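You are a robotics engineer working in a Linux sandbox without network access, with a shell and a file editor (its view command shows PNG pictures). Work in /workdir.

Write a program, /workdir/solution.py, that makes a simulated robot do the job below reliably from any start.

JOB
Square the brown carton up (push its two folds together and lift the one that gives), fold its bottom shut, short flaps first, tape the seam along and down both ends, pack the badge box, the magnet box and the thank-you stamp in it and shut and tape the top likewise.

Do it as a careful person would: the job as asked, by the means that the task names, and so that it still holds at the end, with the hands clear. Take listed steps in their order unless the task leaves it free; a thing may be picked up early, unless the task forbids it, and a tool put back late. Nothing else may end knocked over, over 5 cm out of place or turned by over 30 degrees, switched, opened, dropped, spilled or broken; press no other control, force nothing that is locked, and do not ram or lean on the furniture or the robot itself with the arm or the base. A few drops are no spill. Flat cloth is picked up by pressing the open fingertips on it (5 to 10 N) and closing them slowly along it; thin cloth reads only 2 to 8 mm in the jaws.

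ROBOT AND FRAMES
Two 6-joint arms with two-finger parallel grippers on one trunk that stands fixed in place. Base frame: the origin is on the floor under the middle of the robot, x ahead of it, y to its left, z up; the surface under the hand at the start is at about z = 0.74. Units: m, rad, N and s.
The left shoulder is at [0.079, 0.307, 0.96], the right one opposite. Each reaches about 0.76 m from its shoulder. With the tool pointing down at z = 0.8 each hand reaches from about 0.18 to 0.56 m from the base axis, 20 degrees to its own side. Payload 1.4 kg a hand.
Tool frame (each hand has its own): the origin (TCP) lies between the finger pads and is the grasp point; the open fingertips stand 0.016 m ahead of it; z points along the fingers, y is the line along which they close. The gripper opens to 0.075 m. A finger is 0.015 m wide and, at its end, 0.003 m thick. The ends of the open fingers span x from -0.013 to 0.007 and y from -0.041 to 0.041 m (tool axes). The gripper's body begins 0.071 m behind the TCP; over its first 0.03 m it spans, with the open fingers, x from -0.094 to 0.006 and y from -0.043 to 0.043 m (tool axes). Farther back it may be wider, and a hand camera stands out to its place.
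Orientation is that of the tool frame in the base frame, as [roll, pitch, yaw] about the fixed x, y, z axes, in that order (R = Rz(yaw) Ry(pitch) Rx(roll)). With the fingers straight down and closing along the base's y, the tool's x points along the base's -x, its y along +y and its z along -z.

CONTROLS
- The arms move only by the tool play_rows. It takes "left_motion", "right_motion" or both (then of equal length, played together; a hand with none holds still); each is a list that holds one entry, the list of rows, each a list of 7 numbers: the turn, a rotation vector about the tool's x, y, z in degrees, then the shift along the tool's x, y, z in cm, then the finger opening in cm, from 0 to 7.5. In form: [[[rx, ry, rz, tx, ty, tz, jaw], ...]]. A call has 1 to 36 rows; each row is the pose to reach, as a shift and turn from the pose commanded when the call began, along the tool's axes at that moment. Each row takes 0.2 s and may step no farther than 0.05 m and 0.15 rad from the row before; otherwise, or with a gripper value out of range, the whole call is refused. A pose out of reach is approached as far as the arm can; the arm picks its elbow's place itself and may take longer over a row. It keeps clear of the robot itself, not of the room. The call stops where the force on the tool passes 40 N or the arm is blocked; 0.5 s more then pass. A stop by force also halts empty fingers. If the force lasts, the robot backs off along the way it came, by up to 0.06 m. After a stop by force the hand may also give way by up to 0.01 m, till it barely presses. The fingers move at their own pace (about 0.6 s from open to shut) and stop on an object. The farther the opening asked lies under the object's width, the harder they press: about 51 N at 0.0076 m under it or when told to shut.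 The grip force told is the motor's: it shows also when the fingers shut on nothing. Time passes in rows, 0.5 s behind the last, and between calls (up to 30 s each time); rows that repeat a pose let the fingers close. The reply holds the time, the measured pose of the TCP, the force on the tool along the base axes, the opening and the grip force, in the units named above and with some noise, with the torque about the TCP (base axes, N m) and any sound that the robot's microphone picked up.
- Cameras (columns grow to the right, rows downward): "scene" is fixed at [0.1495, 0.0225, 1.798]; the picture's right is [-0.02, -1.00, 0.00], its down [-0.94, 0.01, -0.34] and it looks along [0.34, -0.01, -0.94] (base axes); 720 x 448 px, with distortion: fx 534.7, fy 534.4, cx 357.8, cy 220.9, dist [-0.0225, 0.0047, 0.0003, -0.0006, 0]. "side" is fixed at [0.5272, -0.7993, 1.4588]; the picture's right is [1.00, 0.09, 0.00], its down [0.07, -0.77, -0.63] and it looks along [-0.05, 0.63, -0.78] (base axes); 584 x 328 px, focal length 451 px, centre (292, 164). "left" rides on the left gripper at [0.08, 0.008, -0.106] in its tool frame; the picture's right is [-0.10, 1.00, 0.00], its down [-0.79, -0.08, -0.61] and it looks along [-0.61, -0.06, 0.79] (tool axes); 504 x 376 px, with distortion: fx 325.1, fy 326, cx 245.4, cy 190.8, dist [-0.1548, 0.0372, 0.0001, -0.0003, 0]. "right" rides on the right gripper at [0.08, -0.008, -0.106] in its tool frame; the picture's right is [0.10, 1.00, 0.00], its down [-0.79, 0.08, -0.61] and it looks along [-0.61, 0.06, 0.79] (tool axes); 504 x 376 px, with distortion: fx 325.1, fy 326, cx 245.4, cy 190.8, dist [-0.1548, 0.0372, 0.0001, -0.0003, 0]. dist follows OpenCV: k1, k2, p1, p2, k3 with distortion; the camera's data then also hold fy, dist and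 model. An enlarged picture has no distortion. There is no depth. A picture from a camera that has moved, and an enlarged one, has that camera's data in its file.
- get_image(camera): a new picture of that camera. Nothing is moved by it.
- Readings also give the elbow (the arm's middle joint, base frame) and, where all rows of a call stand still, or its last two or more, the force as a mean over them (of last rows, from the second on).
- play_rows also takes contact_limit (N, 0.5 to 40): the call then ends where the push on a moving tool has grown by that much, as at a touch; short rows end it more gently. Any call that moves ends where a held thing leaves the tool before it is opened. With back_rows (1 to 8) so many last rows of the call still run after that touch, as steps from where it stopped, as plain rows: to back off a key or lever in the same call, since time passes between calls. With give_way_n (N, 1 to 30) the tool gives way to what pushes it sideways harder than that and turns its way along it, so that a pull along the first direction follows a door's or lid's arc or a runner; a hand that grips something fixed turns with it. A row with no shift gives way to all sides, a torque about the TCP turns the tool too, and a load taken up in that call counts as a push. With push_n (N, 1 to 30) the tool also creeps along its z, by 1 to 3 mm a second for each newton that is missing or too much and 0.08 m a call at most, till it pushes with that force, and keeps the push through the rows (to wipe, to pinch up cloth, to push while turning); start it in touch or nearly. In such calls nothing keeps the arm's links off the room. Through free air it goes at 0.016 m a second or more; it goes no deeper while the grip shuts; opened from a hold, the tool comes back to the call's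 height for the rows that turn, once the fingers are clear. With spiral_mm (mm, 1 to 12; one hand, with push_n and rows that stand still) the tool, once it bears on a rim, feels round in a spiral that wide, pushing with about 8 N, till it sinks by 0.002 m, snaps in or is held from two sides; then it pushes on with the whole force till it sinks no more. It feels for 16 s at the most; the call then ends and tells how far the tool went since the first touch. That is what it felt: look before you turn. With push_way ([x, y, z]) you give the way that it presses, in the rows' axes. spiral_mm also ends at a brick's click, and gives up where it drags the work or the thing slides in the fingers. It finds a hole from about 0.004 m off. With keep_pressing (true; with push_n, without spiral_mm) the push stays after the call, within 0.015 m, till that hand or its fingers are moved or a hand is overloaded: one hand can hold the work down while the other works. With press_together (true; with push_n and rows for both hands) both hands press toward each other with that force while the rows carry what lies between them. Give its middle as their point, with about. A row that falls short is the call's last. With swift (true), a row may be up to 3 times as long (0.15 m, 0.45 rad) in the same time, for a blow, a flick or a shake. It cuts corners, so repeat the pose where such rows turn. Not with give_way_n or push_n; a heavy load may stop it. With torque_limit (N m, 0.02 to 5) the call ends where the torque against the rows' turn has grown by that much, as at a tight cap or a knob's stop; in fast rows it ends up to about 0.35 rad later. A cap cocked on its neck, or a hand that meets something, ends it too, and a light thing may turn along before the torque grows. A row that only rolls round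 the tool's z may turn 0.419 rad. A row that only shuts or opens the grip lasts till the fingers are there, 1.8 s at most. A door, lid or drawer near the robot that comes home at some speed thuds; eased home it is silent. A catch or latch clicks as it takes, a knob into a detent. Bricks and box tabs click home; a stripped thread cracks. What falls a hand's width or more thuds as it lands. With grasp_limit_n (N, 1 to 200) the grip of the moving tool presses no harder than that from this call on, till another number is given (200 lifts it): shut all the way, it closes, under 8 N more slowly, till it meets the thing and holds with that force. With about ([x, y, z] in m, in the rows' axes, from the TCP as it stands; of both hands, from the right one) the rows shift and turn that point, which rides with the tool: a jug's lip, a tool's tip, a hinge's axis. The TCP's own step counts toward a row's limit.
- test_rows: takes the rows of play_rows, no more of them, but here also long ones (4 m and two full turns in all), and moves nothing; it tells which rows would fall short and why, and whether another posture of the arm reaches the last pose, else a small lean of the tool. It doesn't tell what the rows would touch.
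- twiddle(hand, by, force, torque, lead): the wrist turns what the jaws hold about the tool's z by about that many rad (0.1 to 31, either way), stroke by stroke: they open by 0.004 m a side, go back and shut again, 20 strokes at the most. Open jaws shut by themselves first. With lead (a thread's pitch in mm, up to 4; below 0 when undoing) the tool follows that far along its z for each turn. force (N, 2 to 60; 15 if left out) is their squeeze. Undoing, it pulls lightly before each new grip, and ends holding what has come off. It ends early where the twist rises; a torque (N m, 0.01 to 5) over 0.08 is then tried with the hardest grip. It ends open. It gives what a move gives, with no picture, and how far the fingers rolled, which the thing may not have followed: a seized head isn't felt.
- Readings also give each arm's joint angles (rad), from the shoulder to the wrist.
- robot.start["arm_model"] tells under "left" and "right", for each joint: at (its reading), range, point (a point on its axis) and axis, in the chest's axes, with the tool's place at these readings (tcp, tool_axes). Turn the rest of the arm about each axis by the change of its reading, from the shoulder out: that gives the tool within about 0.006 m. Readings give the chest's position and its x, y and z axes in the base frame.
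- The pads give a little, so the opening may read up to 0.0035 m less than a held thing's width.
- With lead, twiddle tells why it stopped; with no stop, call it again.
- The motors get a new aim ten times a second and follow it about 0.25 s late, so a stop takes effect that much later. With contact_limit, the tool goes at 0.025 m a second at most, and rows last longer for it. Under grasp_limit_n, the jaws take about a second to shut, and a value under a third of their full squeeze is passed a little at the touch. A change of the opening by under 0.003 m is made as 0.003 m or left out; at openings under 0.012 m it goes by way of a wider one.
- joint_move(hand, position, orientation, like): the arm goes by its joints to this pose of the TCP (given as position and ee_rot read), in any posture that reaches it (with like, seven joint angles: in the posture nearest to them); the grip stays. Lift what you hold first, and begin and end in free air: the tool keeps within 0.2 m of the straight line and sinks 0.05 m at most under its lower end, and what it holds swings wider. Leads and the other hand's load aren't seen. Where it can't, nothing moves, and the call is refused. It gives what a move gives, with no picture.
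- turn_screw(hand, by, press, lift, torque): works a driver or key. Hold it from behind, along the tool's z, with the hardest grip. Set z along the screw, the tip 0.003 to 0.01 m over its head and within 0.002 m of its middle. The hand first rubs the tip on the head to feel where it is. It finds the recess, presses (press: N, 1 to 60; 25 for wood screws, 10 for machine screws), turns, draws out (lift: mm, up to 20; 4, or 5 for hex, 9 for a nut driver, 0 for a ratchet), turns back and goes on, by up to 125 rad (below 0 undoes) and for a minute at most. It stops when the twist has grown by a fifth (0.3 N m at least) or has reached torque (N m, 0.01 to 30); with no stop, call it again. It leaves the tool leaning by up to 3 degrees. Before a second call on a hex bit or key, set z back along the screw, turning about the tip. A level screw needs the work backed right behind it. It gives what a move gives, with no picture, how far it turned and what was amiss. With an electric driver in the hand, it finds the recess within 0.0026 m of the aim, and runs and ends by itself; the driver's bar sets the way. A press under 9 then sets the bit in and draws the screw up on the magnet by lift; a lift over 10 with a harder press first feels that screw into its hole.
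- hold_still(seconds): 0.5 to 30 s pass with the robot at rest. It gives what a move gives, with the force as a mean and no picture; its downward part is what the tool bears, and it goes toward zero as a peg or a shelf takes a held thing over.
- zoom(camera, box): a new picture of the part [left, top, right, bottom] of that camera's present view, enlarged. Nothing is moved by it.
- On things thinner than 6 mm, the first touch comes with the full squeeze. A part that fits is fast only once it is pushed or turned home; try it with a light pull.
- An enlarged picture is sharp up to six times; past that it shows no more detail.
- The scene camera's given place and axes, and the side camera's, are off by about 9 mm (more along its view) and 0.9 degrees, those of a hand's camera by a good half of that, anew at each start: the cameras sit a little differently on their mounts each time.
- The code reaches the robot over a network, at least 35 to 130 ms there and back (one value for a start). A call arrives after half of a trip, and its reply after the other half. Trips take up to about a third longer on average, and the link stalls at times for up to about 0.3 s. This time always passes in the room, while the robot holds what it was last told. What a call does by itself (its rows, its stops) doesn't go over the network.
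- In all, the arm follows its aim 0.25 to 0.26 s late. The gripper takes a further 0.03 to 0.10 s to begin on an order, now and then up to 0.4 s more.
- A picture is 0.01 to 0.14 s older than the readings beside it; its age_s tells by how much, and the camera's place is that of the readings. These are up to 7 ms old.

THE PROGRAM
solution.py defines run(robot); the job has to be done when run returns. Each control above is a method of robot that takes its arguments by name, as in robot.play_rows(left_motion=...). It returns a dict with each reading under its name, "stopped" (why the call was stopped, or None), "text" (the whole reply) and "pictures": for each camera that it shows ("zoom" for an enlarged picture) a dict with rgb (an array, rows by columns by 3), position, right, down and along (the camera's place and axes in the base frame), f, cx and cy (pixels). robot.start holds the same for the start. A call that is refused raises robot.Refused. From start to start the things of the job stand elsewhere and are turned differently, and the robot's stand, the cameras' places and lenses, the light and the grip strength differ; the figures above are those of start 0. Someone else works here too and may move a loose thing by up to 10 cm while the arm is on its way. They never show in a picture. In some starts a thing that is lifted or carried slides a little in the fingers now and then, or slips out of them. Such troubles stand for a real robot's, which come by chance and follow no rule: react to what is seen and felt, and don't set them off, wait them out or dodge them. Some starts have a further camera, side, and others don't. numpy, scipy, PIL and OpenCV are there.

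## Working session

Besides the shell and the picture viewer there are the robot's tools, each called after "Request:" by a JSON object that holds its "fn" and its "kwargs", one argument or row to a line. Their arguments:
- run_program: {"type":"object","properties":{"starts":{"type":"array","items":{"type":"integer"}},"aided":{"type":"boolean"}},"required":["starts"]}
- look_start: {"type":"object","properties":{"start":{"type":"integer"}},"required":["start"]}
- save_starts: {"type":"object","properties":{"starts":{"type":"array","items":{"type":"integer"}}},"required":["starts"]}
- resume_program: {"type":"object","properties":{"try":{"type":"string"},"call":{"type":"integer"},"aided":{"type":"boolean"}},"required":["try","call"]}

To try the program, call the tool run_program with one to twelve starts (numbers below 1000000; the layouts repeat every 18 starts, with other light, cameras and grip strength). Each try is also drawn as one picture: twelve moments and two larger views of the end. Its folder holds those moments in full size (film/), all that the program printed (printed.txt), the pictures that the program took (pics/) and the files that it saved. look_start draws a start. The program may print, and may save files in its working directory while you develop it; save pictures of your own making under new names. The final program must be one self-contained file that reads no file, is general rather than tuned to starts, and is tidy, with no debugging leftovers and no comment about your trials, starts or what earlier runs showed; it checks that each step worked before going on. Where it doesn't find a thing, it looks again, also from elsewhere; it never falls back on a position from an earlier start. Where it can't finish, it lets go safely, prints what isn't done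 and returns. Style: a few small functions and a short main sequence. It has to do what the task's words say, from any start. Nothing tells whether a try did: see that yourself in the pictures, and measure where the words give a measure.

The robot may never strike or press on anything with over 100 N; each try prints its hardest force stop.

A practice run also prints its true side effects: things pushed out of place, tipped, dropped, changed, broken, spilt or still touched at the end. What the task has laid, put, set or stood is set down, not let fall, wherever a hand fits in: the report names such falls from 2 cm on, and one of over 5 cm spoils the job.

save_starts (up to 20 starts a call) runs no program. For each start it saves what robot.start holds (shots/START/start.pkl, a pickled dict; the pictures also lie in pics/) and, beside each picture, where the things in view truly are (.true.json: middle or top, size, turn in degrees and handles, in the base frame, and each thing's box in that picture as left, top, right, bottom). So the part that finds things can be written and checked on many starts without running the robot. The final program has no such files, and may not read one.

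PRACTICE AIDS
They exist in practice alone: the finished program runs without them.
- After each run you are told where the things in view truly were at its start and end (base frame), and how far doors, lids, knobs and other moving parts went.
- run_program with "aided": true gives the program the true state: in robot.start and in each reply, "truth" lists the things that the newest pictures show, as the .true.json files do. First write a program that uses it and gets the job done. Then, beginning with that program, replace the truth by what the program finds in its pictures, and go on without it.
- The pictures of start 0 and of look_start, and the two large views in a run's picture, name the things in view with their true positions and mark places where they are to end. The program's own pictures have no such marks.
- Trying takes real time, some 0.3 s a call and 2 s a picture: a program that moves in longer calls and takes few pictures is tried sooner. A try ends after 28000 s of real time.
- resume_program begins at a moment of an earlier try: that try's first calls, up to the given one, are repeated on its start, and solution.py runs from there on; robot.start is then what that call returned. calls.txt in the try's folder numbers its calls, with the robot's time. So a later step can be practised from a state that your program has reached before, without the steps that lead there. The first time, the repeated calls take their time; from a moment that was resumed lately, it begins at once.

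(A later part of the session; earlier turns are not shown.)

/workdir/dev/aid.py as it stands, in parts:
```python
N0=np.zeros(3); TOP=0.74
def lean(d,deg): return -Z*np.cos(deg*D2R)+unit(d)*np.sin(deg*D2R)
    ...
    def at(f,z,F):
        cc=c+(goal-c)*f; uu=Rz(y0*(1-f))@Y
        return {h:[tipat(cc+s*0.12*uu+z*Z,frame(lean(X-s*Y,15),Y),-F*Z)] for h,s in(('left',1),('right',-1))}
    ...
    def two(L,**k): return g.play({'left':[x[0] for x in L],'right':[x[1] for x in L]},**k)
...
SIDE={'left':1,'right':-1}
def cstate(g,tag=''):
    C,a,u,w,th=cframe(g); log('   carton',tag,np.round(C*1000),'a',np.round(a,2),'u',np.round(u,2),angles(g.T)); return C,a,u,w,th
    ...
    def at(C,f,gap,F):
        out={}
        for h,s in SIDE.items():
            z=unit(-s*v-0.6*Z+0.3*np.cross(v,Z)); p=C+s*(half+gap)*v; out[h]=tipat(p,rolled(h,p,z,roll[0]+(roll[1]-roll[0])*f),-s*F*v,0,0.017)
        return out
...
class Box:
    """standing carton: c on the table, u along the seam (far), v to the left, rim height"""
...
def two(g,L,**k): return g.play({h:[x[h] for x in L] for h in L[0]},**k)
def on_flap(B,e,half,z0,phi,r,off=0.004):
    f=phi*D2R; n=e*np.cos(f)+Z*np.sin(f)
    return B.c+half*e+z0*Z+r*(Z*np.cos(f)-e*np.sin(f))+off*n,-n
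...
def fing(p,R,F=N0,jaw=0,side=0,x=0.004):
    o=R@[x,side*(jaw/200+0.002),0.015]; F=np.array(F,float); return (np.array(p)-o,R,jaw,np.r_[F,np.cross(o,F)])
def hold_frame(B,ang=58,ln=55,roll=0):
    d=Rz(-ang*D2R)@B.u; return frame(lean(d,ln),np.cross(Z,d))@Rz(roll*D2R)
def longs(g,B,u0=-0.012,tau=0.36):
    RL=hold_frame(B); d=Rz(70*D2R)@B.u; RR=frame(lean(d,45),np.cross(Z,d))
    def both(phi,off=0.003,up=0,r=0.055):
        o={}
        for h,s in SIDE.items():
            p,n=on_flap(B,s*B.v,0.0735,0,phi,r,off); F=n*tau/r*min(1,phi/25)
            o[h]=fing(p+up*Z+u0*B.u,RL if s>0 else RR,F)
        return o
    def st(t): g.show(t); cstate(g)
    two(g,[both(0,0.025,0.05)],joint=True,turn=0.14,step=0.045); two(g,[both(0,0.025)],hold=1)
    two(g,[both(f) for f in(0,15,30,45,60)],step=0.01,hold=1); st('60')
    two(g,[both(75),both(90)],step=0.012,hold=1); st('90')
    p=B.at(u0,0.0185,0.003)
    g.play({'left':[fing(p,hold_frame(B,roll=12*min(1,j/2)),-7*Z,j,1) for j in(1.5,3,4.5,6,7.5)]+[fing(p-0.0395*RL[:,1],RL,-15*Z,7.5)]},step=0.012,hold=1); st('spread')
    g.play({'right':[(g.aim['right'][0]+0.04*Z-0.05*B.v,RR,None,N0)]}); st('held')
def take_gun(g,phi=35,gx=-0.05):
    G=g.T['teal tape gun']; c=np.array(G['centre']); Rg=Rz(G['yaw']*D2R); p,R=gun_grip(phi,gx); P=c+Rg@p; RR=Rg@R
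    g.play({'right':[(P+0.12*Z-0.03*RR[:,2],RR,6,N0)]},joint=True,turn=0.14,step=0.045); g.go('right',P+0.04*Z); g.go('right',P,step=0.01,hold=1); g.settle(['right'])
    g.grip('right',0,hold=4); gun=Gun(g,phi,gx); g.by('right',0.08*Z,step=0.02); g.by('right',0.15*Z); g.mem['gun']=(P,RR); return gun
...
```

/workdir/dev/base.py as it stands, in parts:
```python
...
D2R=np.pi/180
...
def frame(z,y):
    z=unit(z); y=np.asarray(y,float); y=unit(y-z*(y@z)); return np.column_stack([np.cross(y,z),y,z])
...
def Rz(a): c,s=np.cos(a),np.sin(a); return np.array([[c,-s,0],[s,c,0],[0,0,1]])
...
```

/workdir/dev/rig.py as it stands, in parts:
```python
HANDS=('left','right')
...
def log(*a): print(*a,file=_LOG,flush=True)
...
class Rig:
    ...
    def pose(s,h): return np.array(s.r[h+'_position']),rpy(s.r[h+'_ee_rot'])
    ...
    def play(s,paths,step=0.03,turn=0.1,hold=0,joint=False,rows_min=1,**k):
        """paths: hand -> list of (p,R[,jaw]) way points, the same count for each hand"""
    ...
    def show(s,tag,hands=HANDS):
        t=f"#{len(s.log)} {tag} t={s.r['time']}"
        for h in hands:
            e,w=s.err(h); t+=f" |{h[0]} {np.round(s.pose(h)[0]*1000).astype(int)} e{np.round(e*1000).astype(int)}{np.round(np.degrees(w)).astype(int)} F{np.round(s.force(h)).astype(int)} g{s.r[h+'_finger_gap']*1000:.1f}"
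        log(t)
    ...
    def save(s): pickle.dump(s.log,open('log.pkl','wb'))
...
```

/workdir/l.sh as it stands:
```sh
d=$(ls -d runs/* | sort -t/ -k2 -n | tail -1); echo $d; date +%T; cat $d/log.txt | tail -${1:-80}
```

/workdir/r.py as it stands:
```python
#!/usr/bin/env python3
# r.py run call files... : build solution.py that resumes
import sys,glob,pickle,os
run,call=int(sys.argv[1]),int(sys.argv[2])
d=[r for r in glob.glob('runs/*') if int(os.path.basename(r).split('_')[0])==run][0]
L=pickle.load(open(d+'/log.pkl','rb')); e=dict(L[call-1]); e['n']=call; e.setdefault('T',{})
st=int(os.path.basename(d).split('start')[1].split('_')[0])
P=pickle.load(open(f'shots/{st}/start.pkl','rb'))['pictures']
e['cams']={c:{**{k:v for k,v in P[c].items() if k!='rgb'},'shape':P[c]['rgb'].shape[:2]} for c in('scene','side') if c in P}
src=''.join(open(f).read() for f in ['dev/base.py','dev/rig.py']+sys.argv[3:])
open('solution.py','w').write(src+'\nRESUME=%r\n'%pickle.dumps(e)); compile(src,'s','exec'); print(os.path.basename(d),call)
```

Request:
{"fn": "resume_program", "kwargs": {
  "try": "023_start1",
  "call": 53,
  "aided": true
}}

```text
start 1: the program ran to its end; ended at 163 s after 56 calls; force stops 0; side effects: none; picture: runs/043_start1/film.png
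truly, at the start (base frame, m): brown carton middle [0.357, -0.127, 0.742], turned -89.0 degrees; badge box middle [0.262, 0.081, 0.755], turned 151.0 degrees; brown carton inside top [0.312, -0.127, 0.818], turned -89.0 degrees; magnet box middle [0.373, 0.115, 0.757], turned -135.0 degrees; thank-you stamp middle [0.578, -0.041, 0.752], turned -154.0 degrees; brown carton back wall middle [0.358, -0.277, 0.751], turned to 178.0 degrees (shut 90.0, open 0.0); brown carton back bottom flap middle [0.269, -0.277, 0.751], turned to 0.0 degrees (shut 90.0, open 0.0); brown carton front bottom flap middle [0.268, -0.128, 0.742], turned to 0.0 degrees (shut 90.0, open 0.0); brown carton left wall middle [0.356, -0.092, 0.748], turned to 2.0 degrees (shut 90.0, open 0.0); brown carton back top flap middle [0.447, -0.276, 0.751], turned to 0.0 degrees (shut 90.0, open 0.0); brown carton left bottom flap middle [0.271, -0.092, 0.748], turned to 0.0 degrees (shut 90.0, open 0.0); brown carton front top flap middle [0.445, -0.126, 0.742], turned to 0.0 degrees (shut 90.0, open 0.0); brown carton left top flap middle [0.441, -0.091, 0.748], turned to 0.0 degrees (shut 90.0, open 0.0); teal tape gun middle [0.479, -0.595, 0.769], turned 20.0 degrees
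truly, at the end (base frame, m): brown carton middle [0.343, -0.047, 0.866], turned -157.0 degrees; badge box middle [0.294, 0.38, 0.755], turned 180.0 degrees; magnet box middle [0.38, 0.38, 0.757], turned -179.0 degrees; thank-you stamp middle [0.46, 0.373, 0.752], turned 176.0 degrees; brown carton back bottom flap middle [0.387, -0.166, 0.944], turned to 44.4 degrees (shut 90.0, open 0.0); brown carton front bottom flap middle [0.344, -0.049, 0.955], turned to 3.0 degrees (shut 90.0, open 0.0); brown carton right bottom flap middle [0.303, -0.149, 0.914], turned to 88.6 degrees (shut 90.0, open 0.0); brown carton left bottom flap middle [0.437, -0.089, 0.913], turned to 90.0 degrees (shut 90.0, open 0.0); brown carton front top flap middle [0.343, -0.047, 0.778], turned to -0.1 degrees (shut 90.0, open 0.0); brown carton back wall middle [0.397, -0.191, 0.866], turned to 92.6 degrees (shut 90.0, open 0.0); brown carton left wall middle [0.473, -0.075, 0.866], turned to 87.4 degrees (shut 90.0, open 0.0); brown carton right wall middle [0.267, -0.163, 0.866], turned to 87.4 degrees (shut 90.0, open 0.0); brown carton right top flap middle [0.267, -0.162, 0.782], turned to -0.0 degrees (shut 90.0, open 0.0); brown carton back top flap middle [0.397, -0.19, 0.778], turned to 1.1 degrees (shut 90.0, open 0.0); brown carton left top flap middle [0.473, -0.075, 0.782], turned to 0.3 degrees (shut 90.0, open 0.0)
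truly, parts that move: brown carton back wall turns from 90 (shut) to 0 (open) degrees: 178 at the start, 89.4 to 178 on the way, 92.6 at the end; brown carton back bottom flap turns from 90 (shut) to 0 (open) degrees: 0 at the start, -23.4 to 90.4 on the way, 44.4 at the end; brown carton front bottom flap turns from 90 (shut) to 0 (open) degrees: 0 at the start, -1.4 to 14.6 on the way, 3 at the end; brown carton left wall turns from 90 (shut) to 0 (open) degrees: 2 at the start, 2 to 90.6 on the way, 87.4 at the end; brown carton back top flap turns from 90 (shut) to 0 (open) degrees: 0 at the start, 0 to 6.8 on the way, 1.1 at the end; brown carton left bottom flap turns from 90 (shut) to 0 (open) degrees: 0 at the start, 0 to 162.2 on the way, 90 at the end; brown carton front top flap turns from 90 (shut) to 0 (open) degrees: 0 at the start, -3.4 to 3.6 on the way, -0.1 at the end; brown carton left top flap turns from 90 (shut) to 0 (open) degrees: 0 at the start, 0 to 0.3 on the way, 0.3 at the end
```

```bash
cd /workdir && ./l.sh 24
```

```text
runs/043_start1
00:58:12
   carton  [394. -18. 817.] a [ 1.    0.04 -0.02] u [-0.04  1.   -0.02] bB=-23 fB=0 lB=-0 rB=-0 bT=0 fT=1 lT=0 rT=-0 bW=106 lW=74 rW=74
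#67 up t=123.9 |r [ 297  -50 1019] e[1 3 1][ 1 -1  0] F[-2 -1 -2] g2.3
   carton  [324. -53. 878.] a [ 0.74 -0.18 -0.65] u [ 0.23  0.97 -0.01] bB=-8 fB=0 lB=-0 rB=-0 bT=0 fT=2 lT=0 rT=-0 bW=107 lW=73 rW=73
#70 up t=127.2 |r [ 344  -77 1022] e[7 5 7][ 1 -3  0] F[-1 -2  1] g2.3
   carton  [327. -52. 884.] a [ 0.29 -0.26 -0.92] u [ 0.66  0.75 -0.  ] bB=-3 fB=0 lB=-0 rB=-0 bT=0 fT=4 lT=0 rT=-0 bW=112 lW=68 rW=68
#73 up t=130.5 |r [ 408 -105  988] e[ 0  5 10][ 1 -1  1] F[-4 -2  4] g2.3
   carton  [362. -28. 871.] a [-0.05 -0.01 -1.  ] u [ 0.97  0.24 -0.05] bB=-3 fB=0 lB=-0 rB=-0 bT=0 fT=1 lT=0 rT=-0 bW=89 lW=91 rW=91
#77 out t=132.8 |r [ 394 -113 1029] e[4 2 4][ 1 -1  0] F[ 1  0 -1] g29.6
   carton  [360. -29. 866.] a [-0. -0. -1.] u [0.97 0.25 0.  ] bB=-5 fB=0 lB=0 rB=-0 bT=0 fT=1 lT=0 rT=-0 bW=91 lW=89 rW=89
#83 126 t=144.1 |l [460  18 895] e[ 7  4 -8][1 0 0] F[-1 -1  4] g55.0 |r [257 -77 895] e[-9 -5 -8][-2  2  1] F[3 1 8] g54.6
   carton  [350. -34. 866.] a [-0. -0. -1.] u [0.94 0.35 0.  ] bB=-6 fB=-1 lB=153 rB=136 bT=0 fT=-0 lT=0 rT=-0 bW=93 lW=87 rW=87
#87 squeezed t=147.1 |l [450  16 892] e[  5   4 -11][ 2 -1  1] F[ 3 -2  0] g17.2 |r [263 -76 899] e[-10  -6  -4][-1  3  1] F[-2  0  1] g17.2
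   carton  [357. -34. 866.] a [-0. -0. -1.] u [0.94 0.34 0.  ] bB=-5 fB=-0 lB=162 rB=159 bT=0 fT=-0 lT=0 rT=-0 bW=93 lW=87 rW=87
#91 out t=150.7 |l [ 472   11 1011] e[ 2  1 -5][0 1 0] F[ 3 -2  0] g55.4 |r [ 247  -70 1016] e[-1 -1  0][0 0 0] F[-1  1 -2] g55.0
   carton  [363. -33. 866.] a [-0. -0. -1.] u [0.96 0.29 0.  ] bB=-5 fB=-0 lB=99 rB=100 bT=0 fT=-0 lT=0 rT=-0 bW=93 lW=87 rW=87
   carton  [363. -33. 866.] a [-0. -0. -1.] u [0.96 0.29 0.  ] bB=-5 fB=-0 lB=99 rB=100 bT=0 fT=-0 lT=0 rT=-0 bW=93 lW=87 rW=87
#98 60 t=157.1 |l [330  23 933] e[ -6  27 -26][6 3 3] F[-3 10  5] g0.0 |r [355 -84 947] e[ -4 -13 -14][-3  2 -1] F[ 1 -5  6] g0.0
   carton  [363. -54. 866.] a [-0. -0. -1.] u [0.98 0.18 0.  ] bB=74 fB=8 lB=94 rB=90 bT=7 fT=-3 lT=0 rT=-0 bW=93 lW=87 rW=87
#101 90 t=158.8 |l [335  14 910] e[ -3  26 -22][5 3 3] F[-3  7 10] g0.0 |r [354 -76 930] e[ -3 -14  -4][-3  2 -2] F[ 0 -8 16] g0.0
   carton  [368. -64. 866.] a [-0. -0. -1.] u [0.99 0.13 0.  ] bB=90 fB=15 lB=93 rB=90 bT=4 fT=0 lT=0 rT=-0 bW=93 lW=87 rW=87
#104 spread t=161.6 |l [271  13 863] e[-42  55 -68][16 12 -2] F[0 0 2] g74.5 |r [344 -77 908] e[-13 -15 -25][-5  4 -2] F[-1 -2  4] g0.0
   carton  [ 370. -118.  866.] a [-0. -0. -1.] u [0.92 0.4  0.  ] bB=48 fB=-0 lB=90 rB=89 bT=1 fT=-0 lT=0 rT=-0 bW=93 lW=87 rW=87
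#107 held t=163.3 |l [269  15 862] e[-44  57 -70][17 12 -1] F[-1  1  1] g74.5 |r [ 372 -111  972] e[ 1 -1 -1][0 0 0] F[-1  1 -1] g0.0
   carton  [ 370. -118.  866.] a [-0. -0. -1.] u [0.92 0.4  0.  ] bB=44 fB=3 lB=90 rB=89 bT=1 fT=-0 lT=0 rT=-0 bW=93 lW=87 rW=87
```

```bash
cd /workdir && python3 - <<'E'
s=open('dev/aid.py').read()
i=s.index('def longs('); j=s.index('def take_gun(')
s=s[:i]+'''def tip(g,h,x=0.004):
    p,R=g.pose(h); return p+R@[x,0,0.015]
def longs(g,B,u0=-0.012,r=0.055):
    k={h:1.0 for h in HANDS}
    def both(phi,off=0.003,up=0):
        o={}
        for h,s in SIDE.items():
            p,n=on_flap(B,s*B.v,0.0735,0,phi,r,off); F=n*k[h]*(0.15+0.33*min(1,phi/55))/r*(off<0.01)
            d=Rz((-58 if s>0 else 55)*D2R)@B.u; o[h]=fing(p+up*Z+u0*B.u,frame(lean(d,72-(17 if s>0 else 25)*phi/90),np.cross(Z,d)),F)
        return o
    def st(t): g.show(t); cstate(g)
    two(g,[both(0,0.03,0.05)],joint=True,turn=0.14,step=0.045); two(g,[both(0,0.03),both(0,0.011)],hold=1); phi=0
    for i in range(8):
        goal=min(90,phi+22); two(g,[both(phi),both(goal)] if i==0 else [both(goal)],step=0.008); a=[]
        for h,s in SIDE.items():
            d=tip(g,h)-B.c-s*0.0735*B.v; a.append(np.arctan2(-s*d@B.v,d[2])/D2R+3); k[h]=np.clip(k[h]+(goal-a[-1])/60,0.6,1.6) if goal<90 else k[h]
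            log('     ',h,round(a[-1]),round(np.hypot(d@B.v,d[2]),3),round(k[h],2))
        phi=max(phi,min(np.mean(a),min(a)+8)); st(f'{goal:.0f}')
        if goal==90: break
    p=B.at(u0,0.0185,0.003); RL=hold_frame(B)
    g.play({'left':[fing(p,hold_frame(B,roll=12*min(1,j/2)),-9*Z,j,1) for j in(1.5,3,4.5,6,7.5)]+[fing(p-0.0395*RL[:,1],RL,-17*Z,7.5)]},step=0.012,hold=1); st('spread')
    g.play({'right':[(g.aim['right'][0]+0.04*Z-0.05*B.v,g.aim['right'][1],None,N0)]}); st('held')
'''+s[j:]
open('dev/aid.py','w').write(s)
E
cat > dev/e20.py <<'E'
def run(robot):
    g=Rig(robot); longs(g,Box(g,0.917)); g.save()
E
./r.py 43 93 dev/gun.py dev/aid.py dev/e20.py
```

```text
043_start1 93
```

Request:
{"fn": "resume_program", "kwargs": {
  "try": "043_start1",
  "call": 93,
  "aided": true
}}

```text
start 1: the program ran to its end; ended at 165 s after 22 calls; force stops 0; side effects: none; picture: runs/044_start1/film.png
truly, at the start (base frame, m): brown carton middle [0.357, -0.127, 0.742], turned -89.0 degrees; badge box middle [0.262, 0.081, 0.755], turned 151.0 degrees; brown carton inside top [0.312, -0.127, 0.818], turned -89.0 degrees; magnet box middle [0.373, 0.115, 0.757], turned -135.0 degrees; thank-you stamp middle [0.578, -0.041, 0.752], turned -154.0 degrees; brown carton back wall middle [0.358, -0.277, 0.751], turned to 178.0 degrees (shut 90.0, open 0.0); brown carton back bottom flap middle [0.269, -0.277, 0.751], turned to 0.0 degrees (shut 90.0, open 0.0); brown carton front bottom flap middle [0.268, -0.128, 0.742], turned to 0.0 degrees (shut 90.0, open 0.0); brown carton left wall middle [0.356, -0.092, 0.748], turned to 2.0 degrees (shut 90.0, open 0.0); brown carton back top flap middle [0.447, -0.276, 0.751], turned to 0.0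 degrees (shut 90.0, open 0.0); brown carton left bottom flap middle [0.271, -0.092, 0.748], turned to 0.0 degrees (shut 90.0, open 0.0); brown carton front top flap middle [0.445, -0.126, 0.742], turned to 0.0 degrees (shut 90.0, open 0.0); brown carton left top flap middle [0.441, -0.091, 0.748], turned to 0.0 degrees (shut 90.0, open 0.0); teal tape gun middle [0.479, -0.595, 0.769], turned 20.0 degrees
truly, at the end (base frame, m): brown carton middle [0.333, -0.044, 0.866], turned -161.0 degrees; badge box middle [0.294, 0.38, 0.755], turned 180.0 degrees; magnet box middle [0.38, 0.38, 0.757], turned -179.0 degrees; thank-you stamp middle [0.46, 0.373, 0.752], turned 176.0 degrees; brown carton back bottom flap middle [0.372, -0.167, 0.946], turned to 41.2 degrees (shut 90.0, open 0.0); brown carton front bottom flap middle [0.334, -0.045, 0.955], turned to 1.4 degrees (shut 90.0, open 0.0); brown carton left bottom flap middle [0.426, -0.093, 0.913], turned to 90.0 degrees (shut 90.0, open 0.0); brown carton right bottom flap middle [0.287, -0.142, 0.915], turned to 87.2 degrees (shut 90.0, open 0.0); brown carton front top flap middle [0.333, -0.044, 0.778], turned to -1.1 degrees (shut 90.0, open 0.0); brown carton back wall middle [0.38, -0.191, 0.866], turned to 91.0 degrees (shut 90.0, open 0.0); brown carton left wall middle [0.463, -0.082, 0.866], turned to 89.0 degrees (shut 90.0, open 0.0); brown carton right wall middle [0.251, -0.153, 0.866], turned to 89.0 degrees (shut 90.0, open 0.0); brown carton right top flap middle [0.251, -0.153, 0.782], turned to -0.0 degrees (shut 90.0, open 0.0); brown carton back top flap middle [0.38, -0.19, 0.778], turned to 1.5 degrees (shut 90.0, open 0.0); brown carton left top flap middle [0.463, -0.082, 0.782], turned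 to 0.3 degrees (shut 90.0, open 0.0)
truly, parts that move: brown carton back wall turns from 90 (shut) to 0 (open) degrees: 178 at the start, 89.4 to 178 on the way, 91 at the end; brown carton back bottom flap turns from 90 (shut) to 0 (open) degrees: 0 at the start, -23.4 to 78.5 on the way, 41.2 at the end; brown carton front bottom flap turns from 90 (shut) to 0 (open) degrees: 0 at the start, -1.4 to 12.2 on the way, 1.4 at the end; brown carton left wall turns from 90 (shut) to 0 (open) degrees: 2 at the start, 2 to 90.6 on the way, 89 at the end; brown carton back top flap turns from 90 (shut) to 0 (open) degrees: 0 at the start, 0 to 2.9 on the way, 1.5 at the end; brown carton left bottom flap turns from 90 (shut) to 0 (open) degrees: 0 at the start, 0 to 162.2 on the way, 90 at the end; brown carton front top flap turns from 90 (shut) to 0 (open) degrees: 0 at the start, -1.7 to 3.6 on the way, -1.1 at the end; brown carton left top flap turns from 90 (shut) to 0 (open) degrees: 0 at the start, 0 to 0.3 on the way, 0.3 at the end
```

```bash
cd /workdir && ./l.sh 44
```

```text
runs/044_start1
01:01:02
   carton  [363. -33. 866.] a [-0. -0. -1.] u [0.96 0.29 0.  ] bB=-5 fB=-0 lB=99 rB=100 bT=0 fT=-0 lT=0 rT=-0 bW=93 lW=87 rW=87
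      left 16 0.043 1.11
      right 18 0.055 1.06
#98 22 t=156.5 |l [328  34 968] e[  2   9 -10][2 1 1] F[-2  8  1] g0.0 |r [ 366 -104  980] e[ 2 -3  1][ 0 -1  0] F[ 1 -5  0] g0.0
   carton  [364. -38. 866.] a [-0. -0. -1.] u [0.97 0.23 0.  ] bB=22 fB=12 lB=94 rB=93 bT=1 fT=-0 lT=0 rT=-0 bW=93 lW=87 rW=87
      left 50 0.015 0.92
      right 46 0.046 0.94
#101 39 t=157.8 |l [324  30 938] e[ -6  19 -33][6 4 1] F[-1  8  0] g0.0 |r [355 -89 962] e[ -5  -2 -11][-1  2  0] F[-1 -6  1] g0.0
   carton  [362. -48. 866.] a [-0. -0. -1.] u [0.99 0.16 0.  ] bB=54 fB=3 lB=93 rB=90 bT=2 fT=-1 lT=0 rT=-0 bW=93 lW=87 rW=87
      left 137 0.034 0.6
      right 95 0.052 0.6
#104 70 t=159.4 |l [321  13 907] e[-16  21 -43][7 6 0] F[0 2 1] g0.0 |r [336 -72 928] e[-19  -4 -23][-2  6  1] F[-1 -1  2] g0.0
   carton  [360. -80. 866.] a [-0. -0. -1.] u [0.99 0.13 0.  ] bB=78 fB=3 lB=93 rB=90 bT=3 fT=-2 lT=0 rT=-0 bW=93 lW=87 rW=87
      left 148 0.045 0.6
      right 107 0.055 0.6
#107 90 t=160.8 |l [320  11 894] e[-18  23 -38][7 6 0] F[-1  3  0] g0.0 |r [341 -68 917] e[-14  -6 -16][-2  4  0] F[-3 -1  3] g0.0
   carton  [364. -90. 866.] a [-0. -0. -1.] u [0.99 0.15 0.  ] bB=78 fB=2 lB=91 rB=89 bT=3 fT=-2 lT=0 rT=-0 bW=93 lW=87 rW=87
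#110 spread t=163.5 |l [259  28 850] e[-54  70 -81][20 14 -2] F[-2  0  0] g74.9 |r [342 -75 911] e[-12 -13 -22][-4  4  0] F[-2 -2  1] g0.0
   carton  [ 357. -118.  866.] a [-0. -0. -1.] u [0.94 0.34 0.  ] bB=52 fB=1 lB=90 rB=88 bT=2 fT=-1 lT=0 rT=-0 bW=91 lW=89 rW=89
#113 held t=164.8 |l [258  28 850] e[-54  70 -82][20 14 -2] F[-1  1  1] g74.9 |r [ 373 -109  973] e[4 1 0][ 0 -1 -1] F[-1  1 -2] g0.0
   carton  [ 357. -118.  866.] a [-0. -0. -1.] u [0.94 0.34 0.  ] bB=41 fB=1 lB=90 rB=87 bT=2 fT=-1 lT=0 rT=-0 bW=91 lW=89 rW=89
```

```bash
cd /workdir && python3 - <<'E'
s=open('dev/aid.py').read()
i=s.index('def longs('); j=s.index('def take_gun(')
s=s[:i]+'''OTHER={'left':'right','right':'left'}
def longs(g,B,u0=-0.012):
    def fr(h,ang,ln): d=Rz(-SIDE[h]*ang*D2R)@B.u; return frame(lean(d,ln),np.cross(Z,d))
    def at(h,d,z,H=0,V=0,R=None,du=0):
        e=SIDE[h]*B.v; return fing(B.c+(0.077-d)*e+z*Z+(u0+du)*B.u,fr(h,30,33) if R is None else R,-H*e-V*Z,x=0)
    def brace(h,d,H=0,z=-0.012): return at(h,d,z,H,0,fr(h,45,45))
    def st(t): g.show(t); cstate(g)
    def depth(h): return 0.077-SIDE[h]*(tip(g,h,0)-B.c)@B.v
    def fold(h,Rend=None):
        o=OTHER[h]; H=5
        two(g,[{h:at(h,-0.006,0.052),o:brace(o,-0.002)},{h:at(h,0,0.052,2.5),o:brace(o,0,2.5)}],step=0.015)
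        for i in range(4):
            two(g,[{h:at(h,0.032,0.052,H,1.5),o:brace(o,0,H)}],step=0.012); d=depth(h)+depth(o); st(f'{h} d={d:.3f}')
            if d>0.024: break
            H+=2
        two(g,[{h:at(h,0.047,0.03,H*0.7,5),o:brace(o,0,H*0.6)},{h:at(h,0.053,0.003,0,9,Rend),o:brace(o,-0.003,0)}],step=0.012); st('down')
    two(g,[{'right':at('right',-0.03,0.09),'left':brace('left',-0.035,0,0.08)}],joint=True,turn=0.14,step=0.045); two(g,[{'right':at('right',-0.025,0.052),'left':brace('left',-0.025)}])
    fold('right')
    two(g,[{'right':at('right',0.03,0.055),'left':brace('left',-0.02)},{'right':at('right',-0.025,0.04),'left':at('left',-0.02,0.052)},{'right':brace('right',-0.02),'left':at('left',-0.02,0.052)}]); st('swap')
    RL=hold_frame(B); fold('left',RL); R=fr('right',50,45)
    g.play({'right':[at('right',-0.02,0.02,R=R),at('right',-0.01,0.06,R=R,du=0.04),at('right',0.03,0.052,R=R,du=0.04)]})
    g.play({'right':[at('right',0.043,0.025,1.5,4,R,0.04),at('right',0.048,0.003,0,9,R,0.04)]},step=0.012); st('both')
    p=B.at(u0,0.02,0.003)
    g.play({'left':[fing(p,hold_frame(B,roll=12*min(1,j/2)),-9*Z,j,1,0) for j in(1.5,3,4.5,6,7.5)]+[fing(p-0.0395*RL[:,1],RL,-15*Z,7.5,0,0)]},step=0.012,hold=1); st('spread')
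    g.play({'right':[(g.aim['right'][0]+0.04*Z-0.05*B.v,g.aim['right'][1],None,N0)]}); st('held')
'''+s[j:]
open('dev/aid.py','w').write(s)
E
./r.py 43 93 dev/gun.py dev/aid.py dev/e20.py
```

```text
043_start1 93
```

Request:
{"fn": "resume_program", "kwargs": {
  "try": "043_start1",
  "call": 93,
  "aided": true
}}

```text
start 1: the program ran to its end; ended at 180 s after 46 calls; force stops 0; side effects: order carton back bottom is still touched; order carton front bottom is still touched; picture: runs/045_start1/film.png
truly, at the start (base frame, m): brown carton middle [0.357, -0.127, 0.742], turned -89.0 degrees; badge box middle [0.262, 0.081, 0.755], turned 151.0 degrees; brown carton inside top [0.312, -0.127, 0.818], turned -89.0 degrees; magnet box middle [0.373, 0.115, 0.757], turned -135.0 degrees; thank-you stamp middle [0.578, -0.041, 0.752], turned -154.0 degrees; brown carton back wall middle [0.358, -0.277, 0.751], turned to 178.0 degrees (shut 90.0, open 0.0); brown carton back bottom flap middle [0.269, -0.277, 0.751], turned to 0.0 degrees (shut 90.0, open 0.0); brown carton front bottom flap middle [0.268, -0.128, 0.742], turned to 0.0 degrees (shut 90.0, open 0.0); brown carton left wall middle [0.356, -0.092, 0.748], turned to 2.0 degrees (shut 90.0, open 0.0); brown carton back top flap middle [0.447, -0.276, 0.751], turned to 0.0 degrees (shut 90.0, open 0.0); brown carton left bottom flap middle [0.271, -0.092, 0.748], turned to 0.0 degrees (shut 90.0, open 0.0); brown carton front top flap middle [0.445, -0.126, 0.742], turned to 0.0 degrees (shut 90.0, open 0.0); brown carton left top flap middle [0.441, -0.091, 0.748], turned to 0.0 degrees (shut 90.0, open 0.0); teal tape gun middle [0.479, -0.595, 0.769], turned 20.0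 degrees
truly, at the end (base frame, m): badge box middle [0.294, 0.38, 0.755], turned 180.0 degrees; brown carton inside top [0.373, -0.051, 0.909], turned -170.0 degrees; magnet box middle [0.38, 0.38, 0.757], turned -179.0 degrees; thank-you stamp middle [0.46, 0.373, 0.752], turned 176.0 degrees; brown carton right bottom flap middle [0.298, -0.067, 0.911], turned to 90.3 degrees (shut 90.0, open 0.0); brown carton front bottom flap middle [0.366, -0.014, 0.915], turned to 90.3 degrees (shut 90.0, open 0.0); brown carton back bottom flap middle [0.374, -0.091, 0.914], turned to 90.3 degrees (shut 90.0, open 0.0); brown carton right wall middle [0.26, -0.071, 0.864], turned to 87.5 degrees (shut 90.0, open 0.0); brown carton left bottom flap middle [0.442, -0.037, 0.911], turned to 90.6 degrees (shut 90.0, open 0.0); brown carton back wall middle [0.381, -0.127, 0.862], turned to 92.5 degrees (shut 90.0, open 0.0); brown carton left wall middle [0.48, -0.031, 0.864], turned to 87.5 degrees (shut 90.0, open 0.0); brown carton right top flap middle [0.26, -0.069, 0.779], turned to 0.2 degrees (shut 90.0, open 0.0); brown carton back top flap middle [0.378, -0.113, 0.776], turned to 18.8 degrees (shut 90.0, open 0.0); brown carton left top flap middle [0.48, -0.029, 0.779], turned to 0.2 degrees (shut 90.0, open 0.0); leaflet middle [0.786, -0.284, 0.873], turned -89.0 degrees
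truly, parts that move: brown carton back wall turns from 90 (shut) to 0 (open) degrees: 178 at the start, 92.5 to 178 on the way, 92.5 at the end; brown carton back bottom flap turns from 90 (shut) to 0 (open) degrees: 0 at the start, -5.3 to 90.4 on the way, 90.3 at the end; brown carton front bottom flap turns from 90 (shut) to 0 (open) degrees: 0 at the start, -0.4 to 90.3 on the way, 90.3 at the end; brown carton left wall turns from 90 (shut) to 0 (open) degrees: 2 at the start, 2 to 87.5 on the way, 87.5 at the end; brown carton back top flap turns from 90 (shut) to 0 (open) degrees: 0 at the start, -2.1 to 18.8 on the way, 18.8 at the end; brown carton left bottom flap turns from 90 (shut) to 0 (open) degrees: 0 at the start, 0 to 99.3 on the way, 90.6 at the end; brown carton front top flap turns from 90 (shut) to 0 (open) degrees: 0 at the start, -0.2 to 0.4 on the way, 0.4 at the end; brown carton left top flap turns from 90 (shut) to 0 (open) degrees: 0 at the start, 0 to 0.3 on the way, 0.2 at the end
```

```bash
cd /workdir && ./l.sh 44
```

```text
runs/045_start1
01:04:03
   carton  [363. -33. 866.] a [-0. -0. -1.] u [0.96 0.29 0.  ] bB=-5 fB=-0 lB=99 rB=100 bT=0 fT=-0 lT=0 rT=-0 bW=93 lW=87 rW=87
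#99 right d=0.019 t=157.1 |l [321  41 912] e[ 1 -1 -4][-1  0  1] F[-3  9 -1] g0.0 |r [361 -99 974] e[  2 -13  -8][-3  0 -1] F[ 0 -9 -1] g0.0
   carton  [364. -31. 868.] a [-0.01  0.02 -1.  ] u [ 0.96  0.29 -0.  ] bB=26 fB=15 lB=94 rB=93 bT=0 fT=-0 lT=0 rT=-0 bW=93 lW=87 rW=87
#102 right d=0.023 t=158.0 |l [321  40 912] e[ 1 -2 -3][-1  0  1] F[-3  8 -2] g0.0 |r [360 -96 974] e[  1 -10  -8][-3  0 -2] F[ 0 -8  0] g0.0
   carton  [364. -31. 868.] a [-0.01  0.02 -1.  ] u [ 0.96  0.29 -0.  ] bB=29 fB=15 lB=94 rB=93 bT=0 fT=-0 lT=0 rT=-0 bW=93 lW=87 rW=87
#105 right d=0.037 t=158.9 |l [323  37 916] e[ 3 -5  0][-2  0  1] F[-3 10 -2] g0.0 |r [359 -86 976] e[ 0 -1 -6][-1  0  0] F[ 0 -9  1] g0.0
   carton  [366. -34. 869.] a [-0.01  0.03 -1.  ] u [ 0.96  0.27 -0.  ] bB=40 fB=13 lB=90 rB=88 bT=0 fT=-0 lT=0 rT=-0 bW=92 lW=88 rW=88
#108 down t=160.8 |l [323  43 919] e[ 4 -2  3][-2 -1  1] F[2 0 0] g0.0 |r [353 -69 931] e[ 0 -4 -2][-1  1  0] F[-1 -2 16] g0.0
   carton  [366. -38. 866.] a [-0. -0. -1.] u [0.96 0.27 0.  ] bB=90 fB=8 lB=90 rB=90 bT=6 fT=0 lT=0 rT=-0 bW=93 lW=87 rW=87
#111 swap t=164.0 |l [315  60 978] e[-1  2 -3][0 1 0] F[-2  1 -2] g0.0 |r [ 372 -141  912] e[-3 -2 -3][-1  1  0] F[-1  1  2] g0.0
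   carton  [365. -38. 866.] a [-0. -0. -1.] u [0.96 0.26 0.  ] bB=46 fB=3 lB=90 rB=89 bT=1 fT=0 lT=0 rT=-0 bW=93 lW=87 rW=87
#115 left d=0.012 t=166.7 |l [331  26 976] e[ 0 18 -6][4 0 1] F[-2  9  1] g0.0 |r [ 369 -121  914] e[ 0 -2 -2][0 0 0] F[ 1 -6  2] g0.0
   carton  [368. -29. 866.] a [-0. -0. -1.] u [0.98 0.2  0.  ] bB=46 fB=16 lB=90 rB=89 bT=2 fT=0 lT=0 rT=-0 bW=93 lW=87 rW=87
#118 left d=0.014 t=167.6 |l [331  26 976] e[ 0 17 -5][4 0 1] F[-3 12  0] g0.0 |r [ 368 -121  914] e[-1 -1 -2][0 0 0] F[ 2 -8  4] g0.0
   carton  [368. -29. 866.] a [-0. -0. -1.] u [0.98 0.2  0.  ] bB=46 fB=17 lB=90 rB=89 bT=2 fT=0 lT=0 rT=-0 bW=93 lW=87 rW=87
#121 left d=0.020 t=168.5 |l [332  21 978] e[ 2 12 -4][3 0 2] F[-2 11  0] g0.0 |r [ 368 -120  914] e[-1 -1 -2][0 0 0] F[  2 -10   2] g0.0
   carton  [368. -29. 868.] a [-0.    0.02 -1.  ] u [0.98 0.2  0.  ] bB=46 fB=23 lB=90 rB=89 bT=-0 fT=0 lT=0 rT=-0 bW=93 lW=87 rW=87
#124 left d=0.028 t=169.4 |l [334  14 980] e[ 4  5 -2][ 2 -1  2] F[-3 11  1] g0.0 |r [ 368 -120  914] e[-1  0 -2][0 1 0] F[  3 -10   2] g0.0
   carton  [368. -28. 869.] a [-0.01  0.04 -1.  ] u [ 0.98  0.2  -0.  ] bB=46 fB=31 lB=90 rB=89 bT=-2 fT=0 lT=0 rT=-0 bW=93 lW=87 rW=87
#127 down t=172.1 |l [338 -10 941] e[ 3 -4 12][-2 -1  1] F[-1 -2 11] g0.0 |r [ 369 -122  914] e[-1  1 -1][0 0 0] F[0 0 0] g0.0
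   carton  [365. -24. 866.] a [-0. -0. -1.] u [0.98 0.2  0.  ] bB=46 fB=90 lB=90 rB=90 bT=0 fT=0 lT=0 rT=-0 bW=92 lW=88 rW=88
#131 both t=175.6 |l [338 -11 941] e[ 3 -6 12][-2 -2  0] F[ 0 -1 11] g0.0 |r [387 -66 928] e[-7 -3 -2][0 3 0] F[ 1  0 11] g0.0
   carton  [365. -23. 866.] a [-0. -0. -1.] u [0.98 0.2  0.  ] bB=90 fB=90 lB=90 rB=90 bT=-0 fT=0 lT=0 rT=-0 bW=92 lW=88 rW=88
#134 spread t=178.3 |l [314 -38 937] e[3 1 9][ 0 -1  1] F[ 0  2 15] g74.9 |r [393 -64 925] e[-1 -2 -5][ 0  1 -1] F[-1 -1 12] g0.0
   carton  [370. -51. 864.] a [-0.    0.02 -1.  ] u [0.98 0.2  0.  ] bB=90 fB=90 lB=91 rB=90 bT=19 fT=0 lT=0 rT=-0 bW=92 lW=88 rW=88
#137 held t=179.8 |l [313 -38 937] e[3 1 9][ 0 -1  1] F[-1  2 15] g74.9 |r [ 411 -111  973] e[ 3 -1  2][ 0 -1 -1] F[ 0  1 -2] g0.0
   carton  [370. -51. 864.] a [-0.    0.02 -1.  ] u [0.98 0.2  0.  ] bB=90 fB=90 lB=91 rB=90 bT=19 fT=0 lT=0 rT=0 bW=92 lW=88 rW=88
```

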